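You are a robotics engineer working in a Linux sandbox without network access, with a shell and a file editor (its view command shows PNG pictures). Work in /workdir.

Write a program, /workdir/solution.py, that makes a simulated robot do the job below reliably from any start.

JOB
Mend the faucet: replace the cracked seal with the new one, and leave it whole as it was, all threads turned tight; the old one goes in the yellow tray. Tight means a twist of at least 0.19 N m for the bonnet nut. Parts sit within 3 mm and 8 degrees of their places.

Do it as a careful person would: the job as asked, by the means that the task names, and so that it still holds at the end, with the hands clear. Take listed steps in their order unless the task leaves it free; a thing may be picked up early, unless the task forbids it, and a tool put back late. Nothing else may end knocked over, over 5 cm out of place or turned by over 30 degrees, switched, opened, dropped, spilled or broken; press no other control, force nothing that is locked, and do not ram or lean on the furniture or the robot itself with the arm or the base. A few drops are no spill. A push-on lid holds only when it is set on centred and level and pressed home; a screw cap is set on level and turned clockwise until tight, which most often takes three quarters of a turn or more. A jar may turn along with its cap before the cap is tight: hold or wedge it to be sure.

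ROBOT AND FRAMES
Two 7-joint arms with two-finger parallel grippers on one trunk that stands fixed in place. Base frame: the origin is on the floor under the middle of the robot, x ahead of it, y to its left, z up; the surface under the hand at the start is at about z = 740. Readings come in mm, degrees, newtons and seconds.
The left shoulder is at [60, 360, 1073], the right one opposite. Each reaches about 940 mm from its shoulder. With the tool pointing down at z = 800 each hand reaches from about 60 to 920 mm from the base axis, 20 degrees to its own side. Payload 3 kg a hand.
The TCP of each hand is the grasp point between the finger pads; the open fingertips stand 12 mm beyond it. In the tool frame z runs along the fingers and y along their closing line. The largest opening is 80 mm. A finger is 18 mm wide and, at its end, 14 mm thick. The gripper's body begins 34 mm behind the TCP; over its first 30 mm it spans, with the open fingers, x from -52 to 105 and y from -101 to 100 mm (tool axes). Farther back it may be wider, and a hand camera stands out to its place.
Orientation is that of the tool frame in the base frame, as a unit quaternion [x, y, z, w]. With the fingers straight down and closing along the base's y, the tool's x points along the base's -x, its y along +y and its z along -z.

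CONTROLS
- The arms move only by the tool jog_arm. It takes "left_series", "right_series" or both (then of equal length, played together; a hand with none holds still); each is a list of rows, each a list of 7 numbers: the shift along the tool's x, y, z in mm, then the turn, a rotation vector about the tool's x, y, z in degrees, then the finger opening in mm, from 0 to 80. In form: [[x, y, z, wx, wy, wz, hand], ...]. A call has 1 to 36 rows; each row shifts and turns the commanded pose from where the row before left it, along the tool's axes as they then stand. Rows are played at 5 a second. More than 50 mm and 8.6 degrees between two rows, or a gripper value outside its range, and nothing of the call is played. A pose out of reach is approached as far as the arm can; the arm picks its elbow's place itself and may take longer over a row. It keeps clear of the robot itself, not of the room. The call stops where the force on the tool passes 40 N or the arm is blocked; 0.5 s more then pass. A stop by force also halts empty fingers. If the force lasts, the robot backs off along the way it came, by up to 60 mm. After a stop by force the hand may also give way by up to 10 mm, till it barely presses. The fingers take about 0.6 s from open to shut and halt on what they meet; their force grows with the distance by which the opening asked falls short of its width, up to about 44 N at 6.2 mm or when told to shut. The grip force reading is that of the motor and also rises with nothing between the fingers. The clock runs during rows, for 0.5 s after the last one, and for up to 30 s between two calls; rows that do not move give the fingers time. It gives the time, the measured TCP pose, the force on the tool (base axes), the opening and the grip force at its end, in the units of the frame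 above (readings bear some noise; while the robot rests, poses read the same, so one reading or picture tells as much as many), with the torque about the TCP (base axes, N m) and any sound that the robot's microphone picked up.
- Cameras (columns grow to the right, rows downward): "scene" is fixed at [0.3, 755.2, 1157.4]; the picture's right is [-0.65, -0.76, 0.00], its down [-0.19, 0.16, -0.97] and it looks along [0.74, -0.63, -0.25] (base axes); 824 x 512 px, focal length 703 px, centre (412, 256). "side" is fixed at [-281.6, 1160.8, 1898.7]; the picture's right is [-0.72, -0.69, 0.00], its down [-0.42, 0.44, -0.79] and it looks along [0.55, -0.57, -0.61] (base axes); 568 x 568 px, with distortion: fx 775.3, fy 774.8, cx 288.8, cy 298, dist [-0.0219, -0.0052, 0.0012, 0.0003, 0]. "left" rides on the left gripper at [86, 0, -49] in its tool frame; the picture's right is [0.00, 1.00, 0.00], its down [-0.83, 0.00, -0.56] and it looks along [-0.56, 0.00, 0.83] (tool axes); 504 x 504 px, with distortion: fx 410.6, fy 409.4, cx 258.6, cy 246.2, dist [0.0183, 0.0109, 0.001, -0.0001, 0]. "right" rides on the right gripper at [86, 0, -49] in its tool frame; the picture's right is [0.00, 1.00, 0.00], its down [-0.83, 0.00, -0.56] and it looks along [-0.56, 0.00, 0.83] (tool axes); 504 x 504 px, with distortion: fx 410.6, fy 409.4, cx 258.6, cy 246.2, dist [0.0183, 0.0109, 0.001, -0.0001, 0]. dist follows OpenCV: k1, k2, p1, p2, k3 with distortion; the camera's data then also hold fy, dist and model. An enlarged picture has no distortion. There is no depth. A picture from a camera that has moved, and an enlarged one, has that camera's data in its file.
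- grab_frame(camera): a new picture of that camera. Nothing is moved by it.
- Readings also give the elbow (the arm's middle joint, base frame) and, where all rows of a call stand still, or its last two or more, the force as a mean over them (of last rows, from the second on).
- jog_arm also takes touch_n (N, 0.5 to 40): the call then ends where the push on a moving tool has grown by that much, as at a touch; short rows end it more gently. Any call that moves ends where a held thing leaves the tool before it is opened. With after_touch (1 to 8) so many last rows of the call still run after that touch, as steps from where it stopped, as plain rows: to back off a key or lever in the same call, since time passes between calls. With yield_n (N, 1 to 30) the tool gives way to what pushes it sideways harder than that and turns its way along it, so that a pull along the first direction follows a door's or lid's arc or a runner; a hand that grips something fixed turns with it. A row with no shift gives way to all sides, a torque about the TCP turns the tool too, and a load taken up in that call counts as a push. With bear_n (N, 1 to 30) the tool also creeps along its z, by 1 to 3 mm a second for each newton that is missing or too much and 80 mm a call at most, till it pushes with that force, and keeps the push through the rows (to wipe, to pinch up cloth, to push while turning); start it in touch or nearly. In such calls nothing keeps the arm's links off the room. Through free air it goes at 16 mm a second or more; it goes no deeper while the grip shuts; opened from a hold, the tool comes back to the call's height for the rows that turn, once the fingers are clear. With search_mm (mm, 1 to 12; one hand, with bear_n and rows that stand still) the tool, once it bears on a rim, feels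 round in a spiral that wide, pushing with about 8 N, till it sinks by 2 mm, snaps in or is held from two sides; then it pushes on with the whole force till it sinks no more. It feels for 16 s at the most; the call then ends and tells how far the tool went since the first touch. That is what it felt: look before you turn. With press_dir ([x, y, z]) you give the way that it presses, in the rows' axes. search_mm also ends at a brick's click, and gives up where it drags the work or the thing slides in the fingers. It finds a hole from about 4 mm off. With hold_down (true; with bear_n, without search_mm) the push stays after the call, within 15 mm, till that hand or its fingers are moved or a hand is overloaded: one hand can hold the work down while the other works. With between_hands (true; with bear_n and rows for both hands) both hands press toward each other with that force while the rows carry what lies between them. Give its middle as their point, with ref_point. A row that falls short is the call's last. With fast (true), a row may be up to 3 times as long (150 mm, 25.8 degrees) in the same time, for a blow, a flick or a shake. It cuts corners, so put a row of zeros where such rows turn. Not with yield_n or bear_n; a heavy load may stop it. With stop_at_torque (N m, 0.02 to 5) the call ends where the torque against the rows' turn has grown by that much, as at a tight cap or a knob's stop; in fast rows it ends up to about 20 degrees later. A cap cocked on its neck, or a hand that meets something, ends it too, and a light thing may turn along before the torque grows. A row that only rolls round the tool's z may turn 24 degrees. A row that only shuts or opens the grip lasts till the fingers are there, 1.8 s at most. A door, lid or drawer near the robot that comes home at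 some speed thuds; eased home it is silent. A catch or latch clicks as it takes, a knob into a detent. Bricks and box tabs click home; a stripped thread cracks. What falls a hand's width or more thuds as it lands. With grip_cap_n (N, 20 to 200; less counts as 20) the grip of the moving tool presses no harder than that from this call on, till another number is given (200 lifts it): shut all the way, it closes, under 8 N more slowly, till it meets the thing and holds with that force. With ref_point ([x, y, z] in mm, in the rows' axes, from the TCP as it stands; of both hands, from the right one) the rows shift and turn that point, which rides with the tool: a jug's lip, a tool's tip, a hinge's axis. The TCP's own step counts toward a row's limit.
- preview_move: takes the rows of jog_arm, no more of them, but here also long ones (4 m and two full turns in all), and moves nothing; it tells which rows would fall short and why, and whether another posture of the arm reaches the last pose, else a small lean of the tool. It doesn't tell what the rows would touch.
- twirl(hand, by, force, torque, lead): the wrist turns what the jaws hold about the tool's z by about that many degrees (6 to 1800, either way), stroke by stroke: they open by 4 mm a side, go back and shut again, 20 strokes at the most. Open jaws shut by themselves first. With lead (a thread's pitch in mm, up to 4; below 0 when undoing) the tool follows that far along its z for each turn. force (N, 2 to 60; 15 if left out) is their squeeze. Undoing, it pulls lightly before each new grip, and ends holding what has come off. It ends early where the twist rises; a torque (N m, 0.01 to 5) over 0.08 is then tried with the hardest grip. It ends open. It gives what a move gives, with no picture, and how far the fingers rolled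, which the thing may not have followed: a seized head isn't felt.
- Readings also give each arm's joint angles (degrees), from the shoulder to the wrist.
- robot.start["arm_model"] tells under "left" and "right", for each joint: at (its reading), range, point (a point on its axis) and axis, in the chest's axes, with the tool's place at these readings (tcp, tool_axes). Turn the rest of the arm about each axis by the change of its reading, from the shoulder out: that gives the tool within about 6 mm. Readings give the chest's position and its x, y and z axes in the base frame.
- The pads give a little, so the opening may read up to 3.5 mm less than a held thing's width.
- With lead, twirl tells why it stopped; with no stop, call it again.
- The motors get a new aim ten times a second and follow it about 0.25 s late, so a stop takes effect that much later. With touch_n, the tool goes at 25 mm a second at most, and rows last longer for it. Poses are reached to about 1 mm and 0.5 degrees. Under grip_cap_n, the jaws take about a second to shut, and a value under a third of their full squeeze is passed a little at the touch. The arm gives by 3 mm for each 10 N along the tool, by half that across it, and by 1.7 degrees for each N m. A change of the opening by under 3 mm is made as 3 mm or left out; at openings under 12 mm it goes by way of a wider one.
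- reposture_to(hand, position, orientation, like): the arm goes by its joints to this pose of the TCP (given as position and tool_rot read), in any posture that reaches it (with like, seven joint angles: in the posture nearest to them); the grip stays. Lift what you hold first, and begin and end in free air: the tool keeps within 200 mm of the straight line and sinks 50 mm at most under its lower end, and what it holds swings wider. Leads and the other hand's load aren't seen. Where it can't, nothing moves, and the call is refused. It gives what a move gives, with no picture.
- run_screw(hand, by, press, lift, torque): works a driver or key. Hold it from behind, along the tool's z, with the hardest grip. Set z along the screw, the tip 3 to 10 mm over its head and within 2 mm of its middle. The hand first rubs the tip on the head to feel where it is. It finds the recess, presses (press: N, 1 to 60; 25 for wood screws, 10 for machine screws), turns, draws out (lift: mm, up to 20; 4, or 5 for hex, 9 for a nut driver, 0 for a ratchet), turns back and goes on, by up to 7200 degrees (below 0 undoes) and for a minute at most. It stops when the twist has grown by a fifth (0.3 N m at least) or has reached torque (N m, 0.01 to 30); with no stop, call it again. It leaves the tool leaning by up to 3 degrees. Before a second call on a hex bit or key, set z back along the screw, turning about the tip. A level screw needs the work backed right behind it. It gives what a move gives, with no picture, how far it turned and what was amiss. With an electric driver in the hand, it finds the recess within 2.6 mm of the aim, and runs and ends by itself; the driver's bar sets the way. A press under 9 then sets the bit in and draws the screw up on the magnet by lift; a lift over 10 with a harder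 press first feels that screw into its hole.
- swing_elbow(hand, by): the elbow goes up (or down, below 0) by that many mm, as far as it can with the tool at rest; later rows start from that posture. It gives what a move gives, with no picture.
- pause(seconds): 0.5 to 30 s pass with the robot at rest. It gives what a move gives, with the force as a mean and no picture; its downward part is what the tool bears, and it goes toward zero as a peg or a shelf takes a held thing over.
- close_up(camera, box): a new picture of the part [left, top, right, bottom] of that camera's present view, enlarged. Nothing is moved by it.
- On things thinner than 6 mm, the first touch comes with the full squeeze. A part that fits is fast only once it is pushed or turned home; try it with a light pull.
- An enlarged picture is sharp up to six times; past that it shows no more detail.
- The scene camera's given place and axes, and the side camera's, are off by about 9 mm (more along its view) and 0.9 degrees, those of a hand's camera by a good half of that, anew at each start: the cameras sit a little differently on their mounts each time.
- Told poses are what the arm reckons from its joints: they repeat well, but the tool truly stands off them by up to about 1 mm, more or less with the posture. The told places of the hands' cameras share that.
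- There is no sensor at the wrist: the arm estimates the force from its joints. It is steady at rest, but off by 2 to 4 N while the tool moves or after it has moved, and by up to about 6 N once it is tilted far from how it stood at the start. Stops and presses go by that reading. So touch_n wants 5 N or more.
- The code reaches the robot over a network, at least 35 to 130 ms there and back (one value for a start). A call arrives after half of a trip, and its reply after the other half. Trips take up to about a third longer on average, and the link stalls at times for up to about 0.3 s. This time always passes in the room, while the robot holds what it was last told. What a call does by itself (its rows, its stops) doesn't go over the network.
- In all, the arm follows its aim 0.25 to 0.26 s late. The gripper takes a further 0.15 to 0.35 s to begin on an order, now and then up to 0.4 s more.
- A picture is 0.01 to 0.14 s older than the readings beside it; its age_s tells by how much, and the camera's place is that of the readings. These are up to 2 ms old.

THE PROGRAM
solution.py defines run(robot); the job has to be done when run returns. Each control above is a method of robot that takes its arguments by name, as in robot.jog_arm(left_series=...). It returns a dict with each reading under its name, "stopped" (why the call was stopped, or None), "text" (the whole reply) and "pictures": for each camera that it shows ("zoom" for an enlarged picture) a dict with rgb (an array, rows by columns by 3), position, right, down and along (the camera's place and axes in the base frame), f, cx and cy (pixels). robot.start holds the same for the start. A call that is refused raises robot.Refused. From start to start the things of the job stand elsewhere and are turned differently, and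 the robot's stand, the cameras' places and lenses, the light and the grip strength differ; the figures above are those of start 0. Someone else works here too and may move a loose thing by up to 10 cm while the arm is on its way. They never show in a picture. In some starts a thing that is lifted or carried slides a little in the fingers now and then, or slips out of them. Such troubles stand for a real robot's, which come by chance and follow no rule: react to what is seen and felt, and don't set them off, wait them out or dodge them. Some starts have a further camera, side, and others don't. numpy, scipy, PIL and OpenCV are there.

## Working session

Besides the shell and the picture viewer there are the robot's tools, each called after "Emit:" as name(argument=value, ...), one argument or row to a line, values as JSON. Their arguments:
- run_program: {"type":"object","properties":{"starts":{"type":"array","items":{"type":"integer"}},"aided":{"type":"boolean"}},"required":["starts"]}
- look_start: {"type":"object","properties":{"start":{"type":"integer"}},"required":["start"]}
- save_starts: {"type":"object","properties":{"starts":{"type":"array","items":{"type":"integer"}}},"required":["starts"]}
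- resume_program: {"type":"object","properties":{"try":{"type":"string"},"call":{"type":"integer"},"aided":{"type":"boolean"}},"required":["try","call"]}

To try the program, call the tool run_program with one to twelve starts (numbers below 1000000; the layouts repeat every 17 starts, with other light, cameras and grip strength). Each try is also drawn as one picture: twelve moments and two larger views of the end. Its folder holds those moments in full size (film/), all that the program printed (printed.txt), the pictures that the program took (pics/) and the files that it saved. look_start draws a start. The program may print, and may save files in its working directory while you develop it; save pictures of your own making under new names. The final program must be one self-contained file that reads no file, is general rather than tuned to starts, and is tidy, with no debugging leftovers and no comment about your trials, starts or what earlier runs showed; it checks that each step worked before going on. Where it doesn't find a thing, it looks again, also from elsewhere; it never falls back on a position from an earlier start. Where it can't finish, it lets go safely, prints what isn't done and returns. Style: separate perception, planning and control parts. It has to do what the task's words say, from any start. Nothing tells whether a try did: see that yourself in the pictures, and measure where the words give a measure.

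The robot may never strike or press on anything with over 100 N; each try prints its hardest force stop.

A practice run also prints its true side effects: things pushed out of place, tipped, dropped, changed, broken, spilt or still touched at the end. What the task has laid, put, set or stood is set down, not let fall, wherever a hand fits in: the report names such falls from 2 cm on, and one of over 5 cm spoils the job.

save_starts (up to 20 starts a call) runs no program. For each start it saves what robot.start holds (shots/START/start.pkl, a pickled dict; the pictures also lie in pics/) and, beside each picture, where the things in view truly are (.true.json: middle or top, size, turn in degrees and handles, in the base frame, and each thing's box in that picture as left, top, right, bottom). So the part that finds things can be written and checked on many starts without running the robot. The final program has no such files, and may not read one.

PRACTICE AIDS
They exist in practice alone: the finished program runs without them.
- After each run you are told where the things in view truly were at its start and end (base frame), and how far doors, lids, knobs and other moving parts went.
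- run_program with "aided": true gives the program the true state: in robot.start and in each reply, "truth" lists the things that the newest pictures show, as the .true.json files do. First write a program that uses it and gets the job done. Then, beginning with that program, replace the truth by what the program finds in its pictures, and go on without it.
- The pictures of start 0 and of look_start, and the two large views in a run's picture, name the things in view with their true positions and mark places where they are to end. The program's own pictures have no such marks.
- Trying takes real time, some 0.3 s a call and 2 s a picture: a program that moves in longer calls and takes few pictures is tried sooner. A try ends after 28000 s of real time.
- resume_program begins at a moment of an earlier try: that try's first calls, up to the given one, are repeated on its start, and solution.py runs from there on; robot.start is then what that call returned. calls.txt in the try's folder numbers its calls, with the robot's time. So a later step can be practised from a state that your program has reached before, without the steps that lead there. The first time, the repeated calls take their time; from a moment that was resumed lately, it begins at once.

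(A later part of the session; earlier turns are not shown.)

View /workdir/v/end091.png

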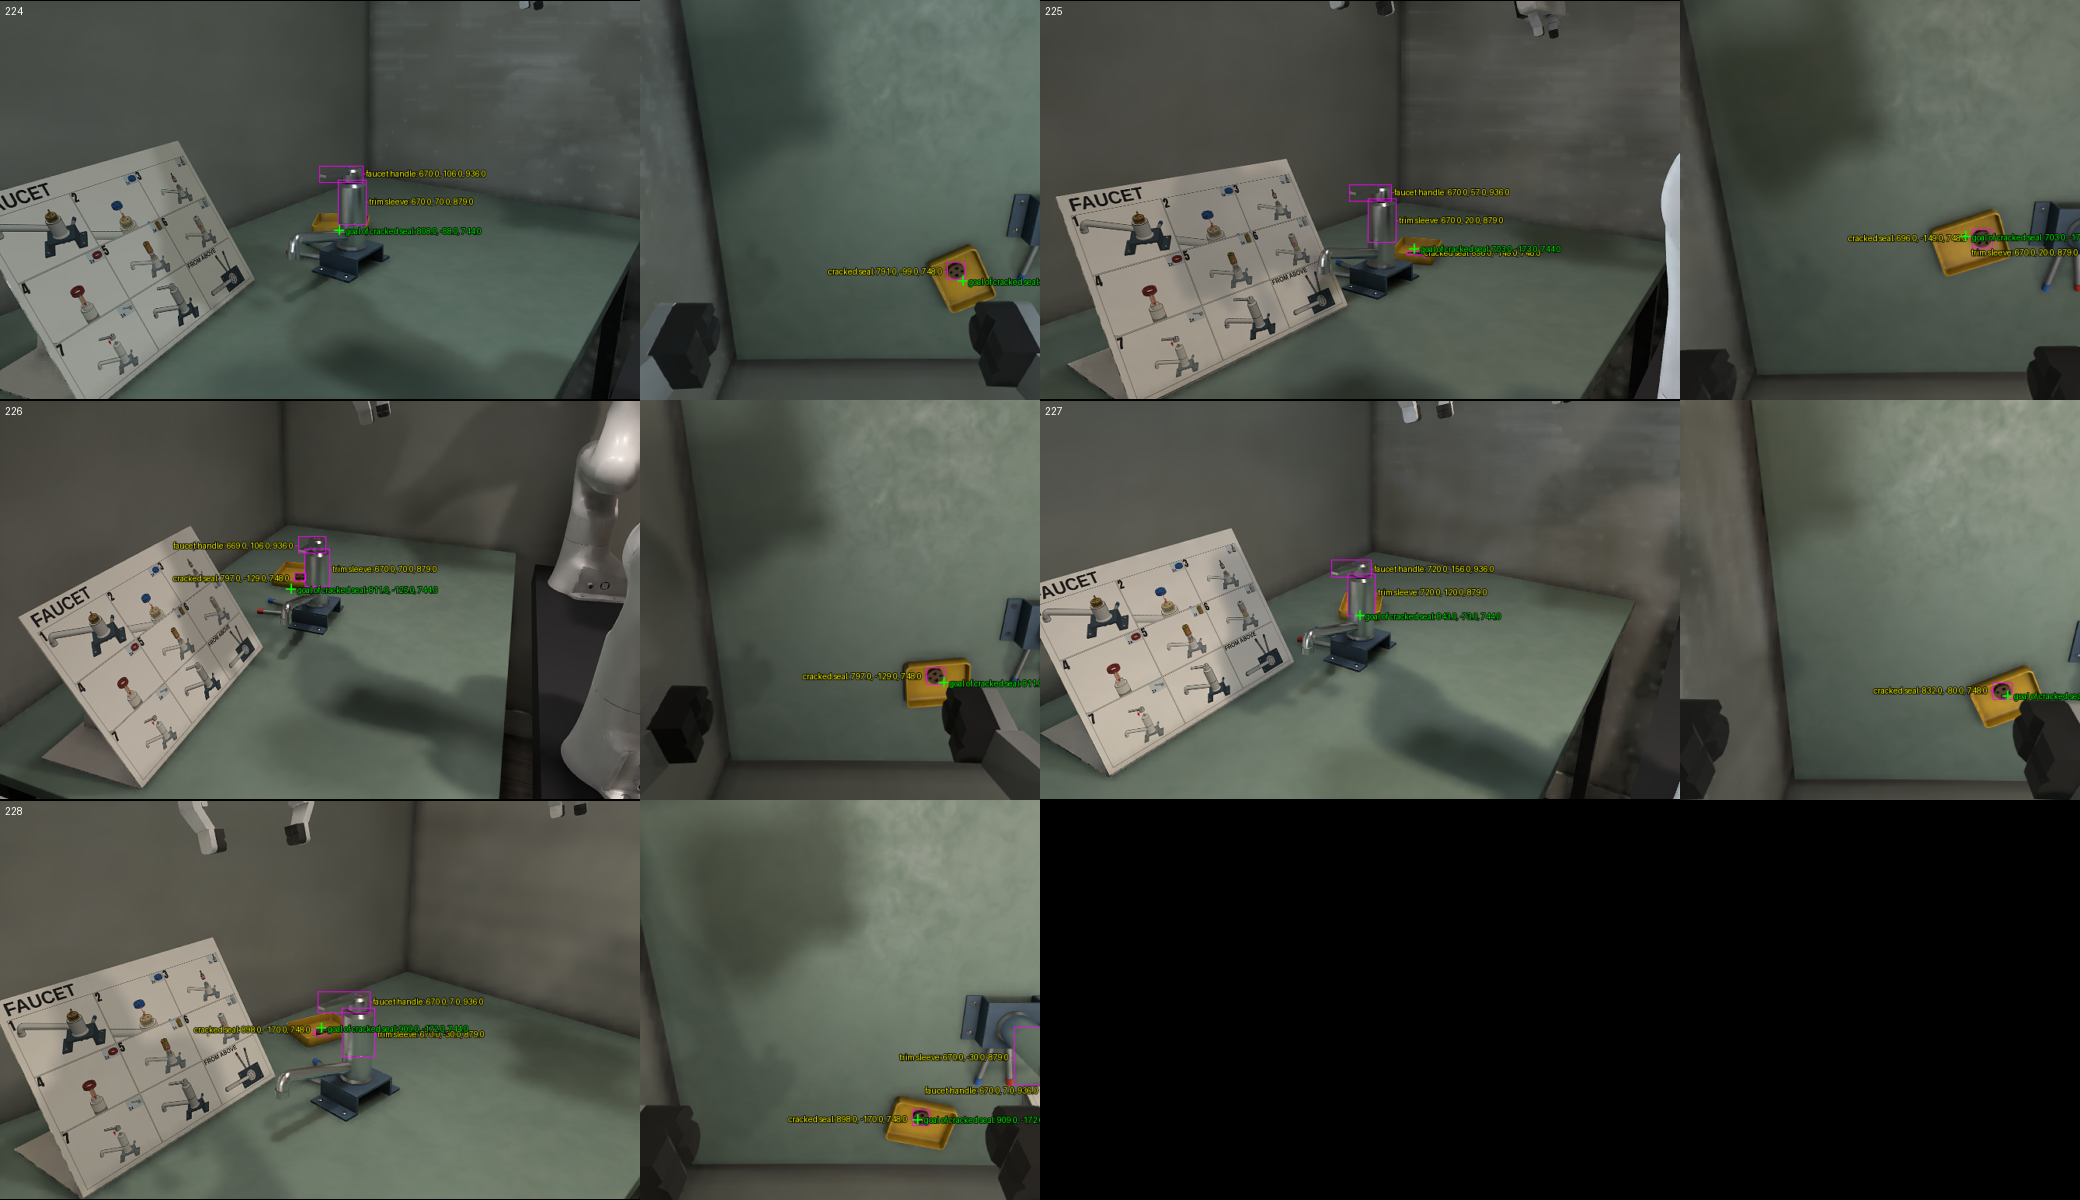

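View /workdir/v/seq091_227.png

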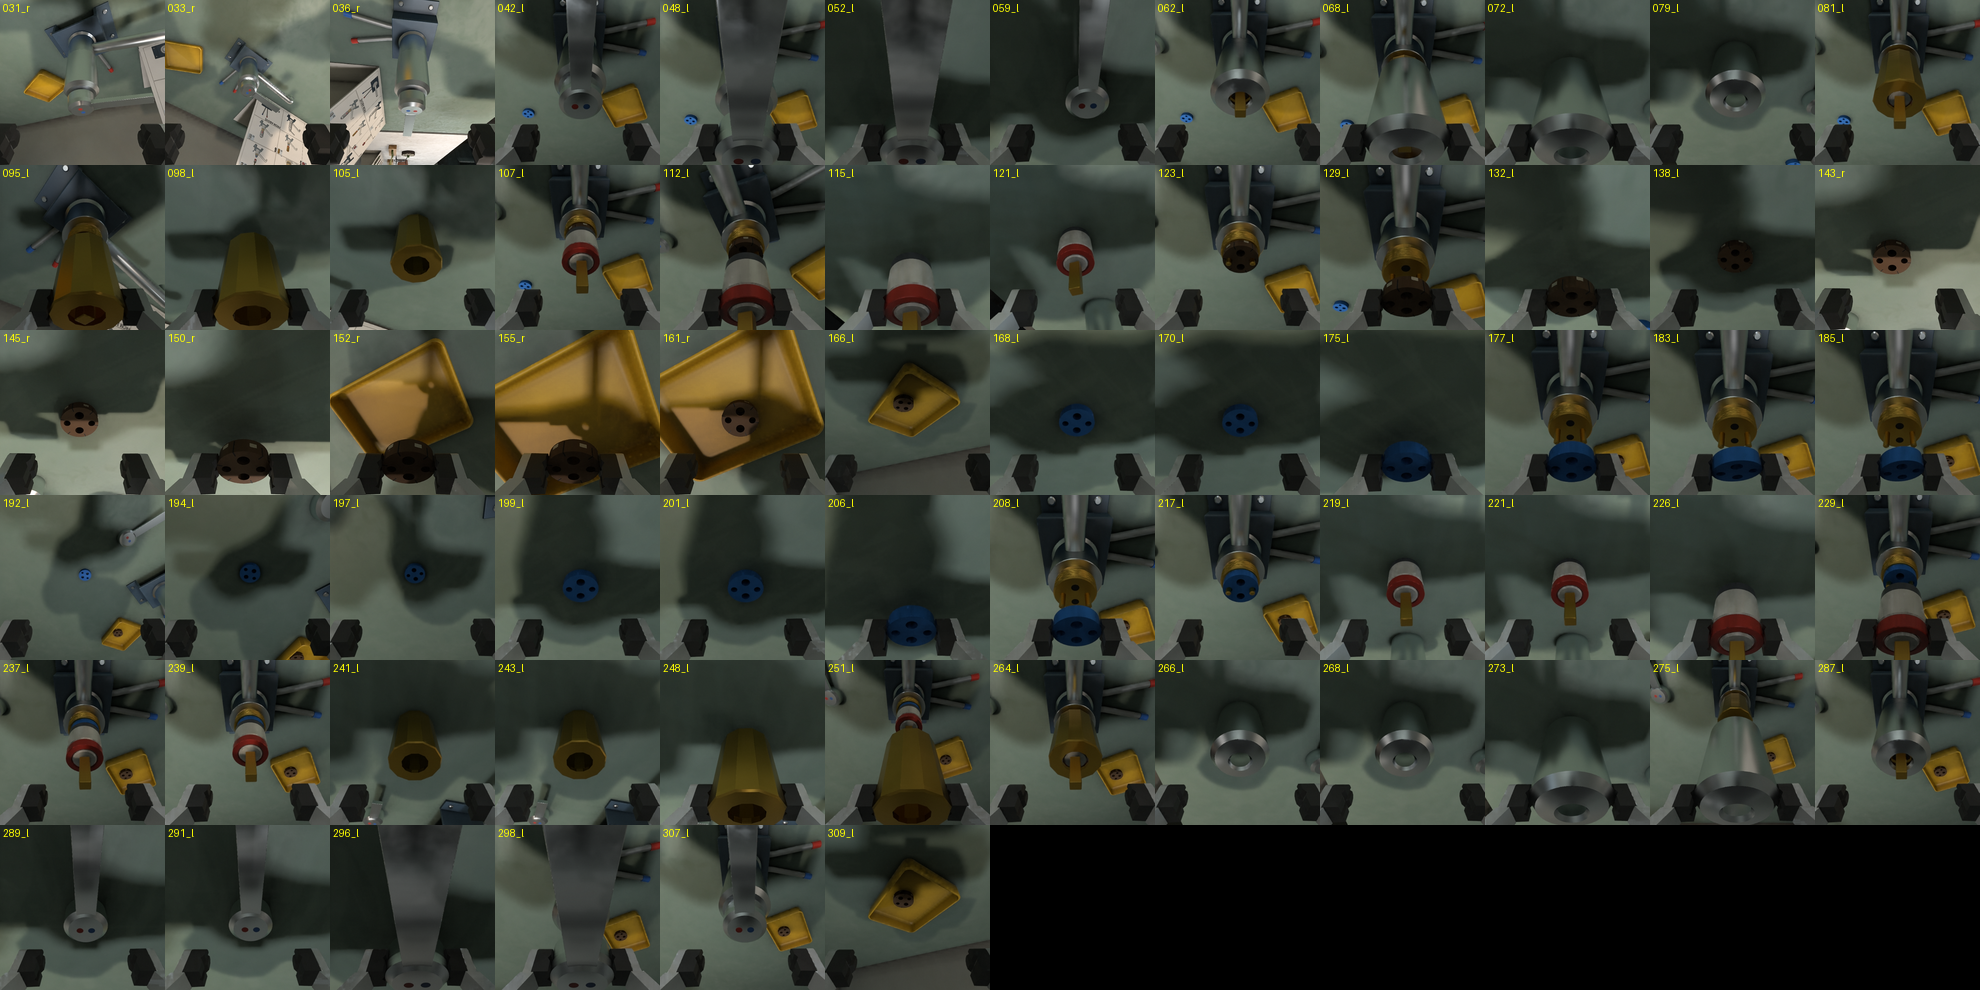

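View /workdir/v/seq091_228.png

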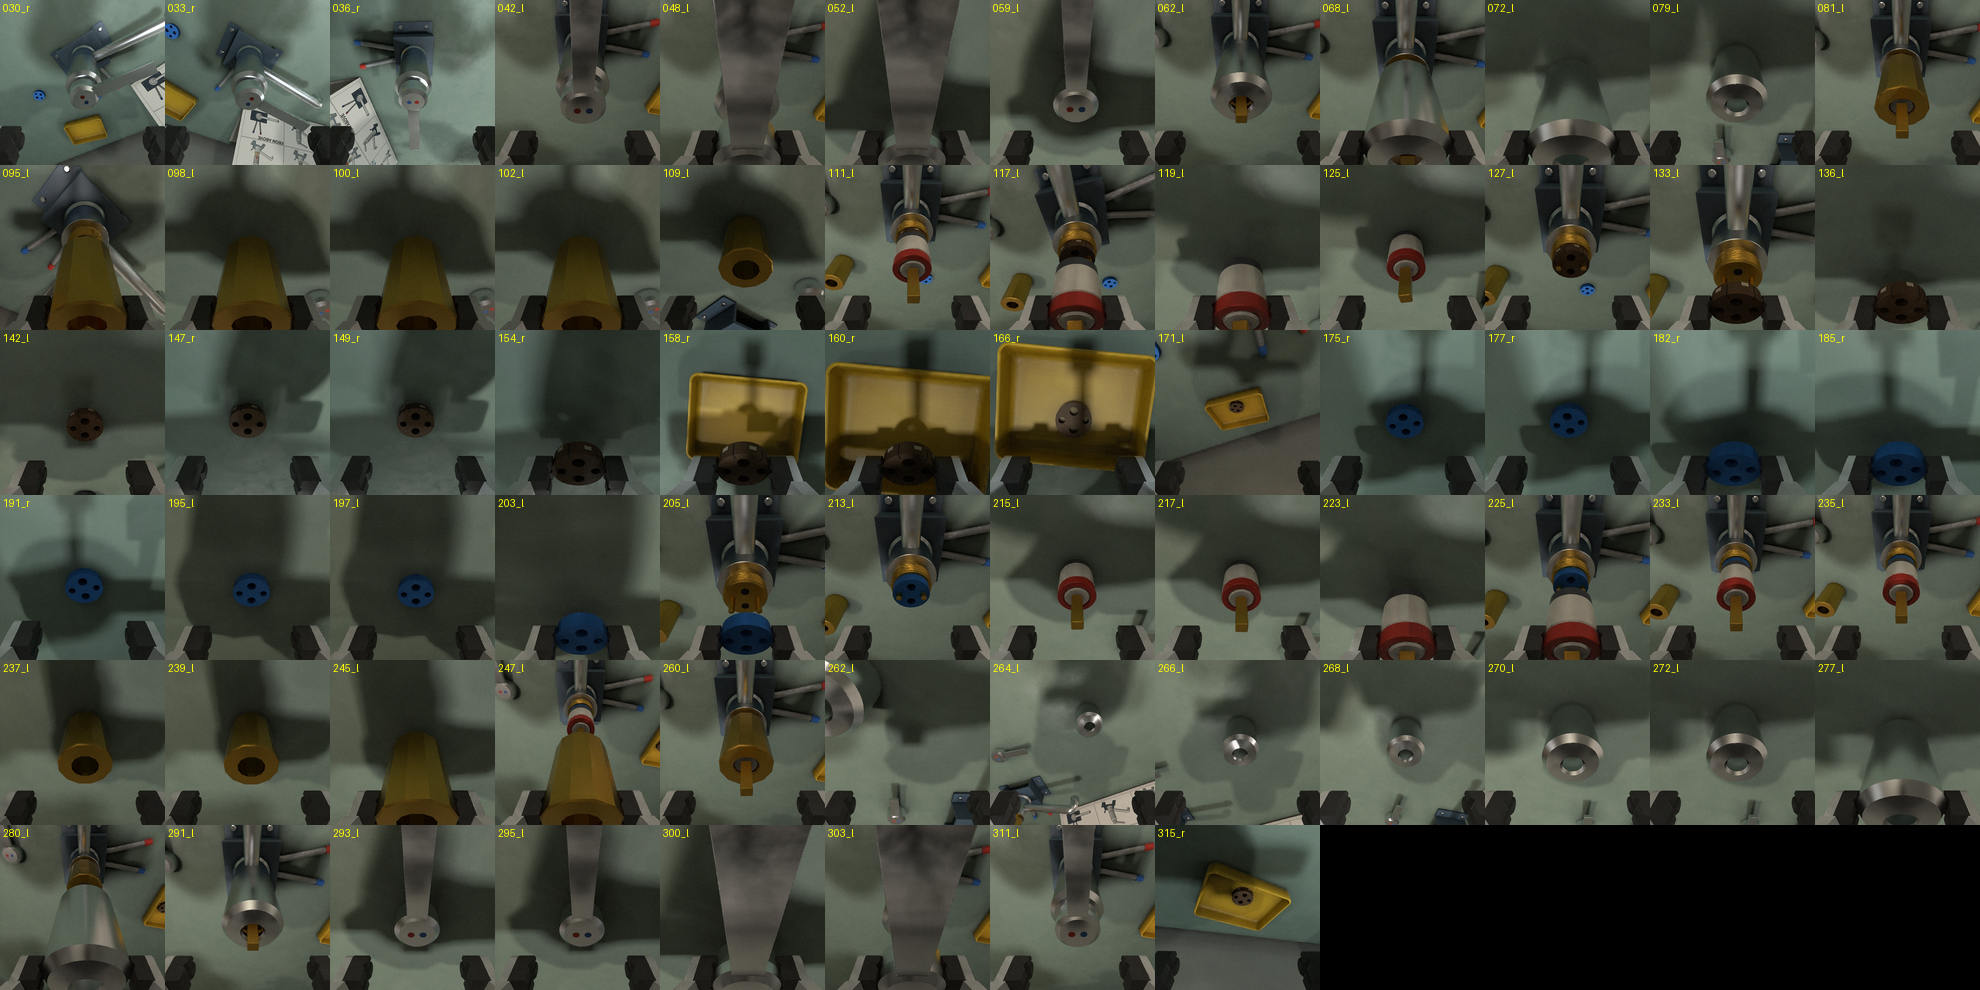

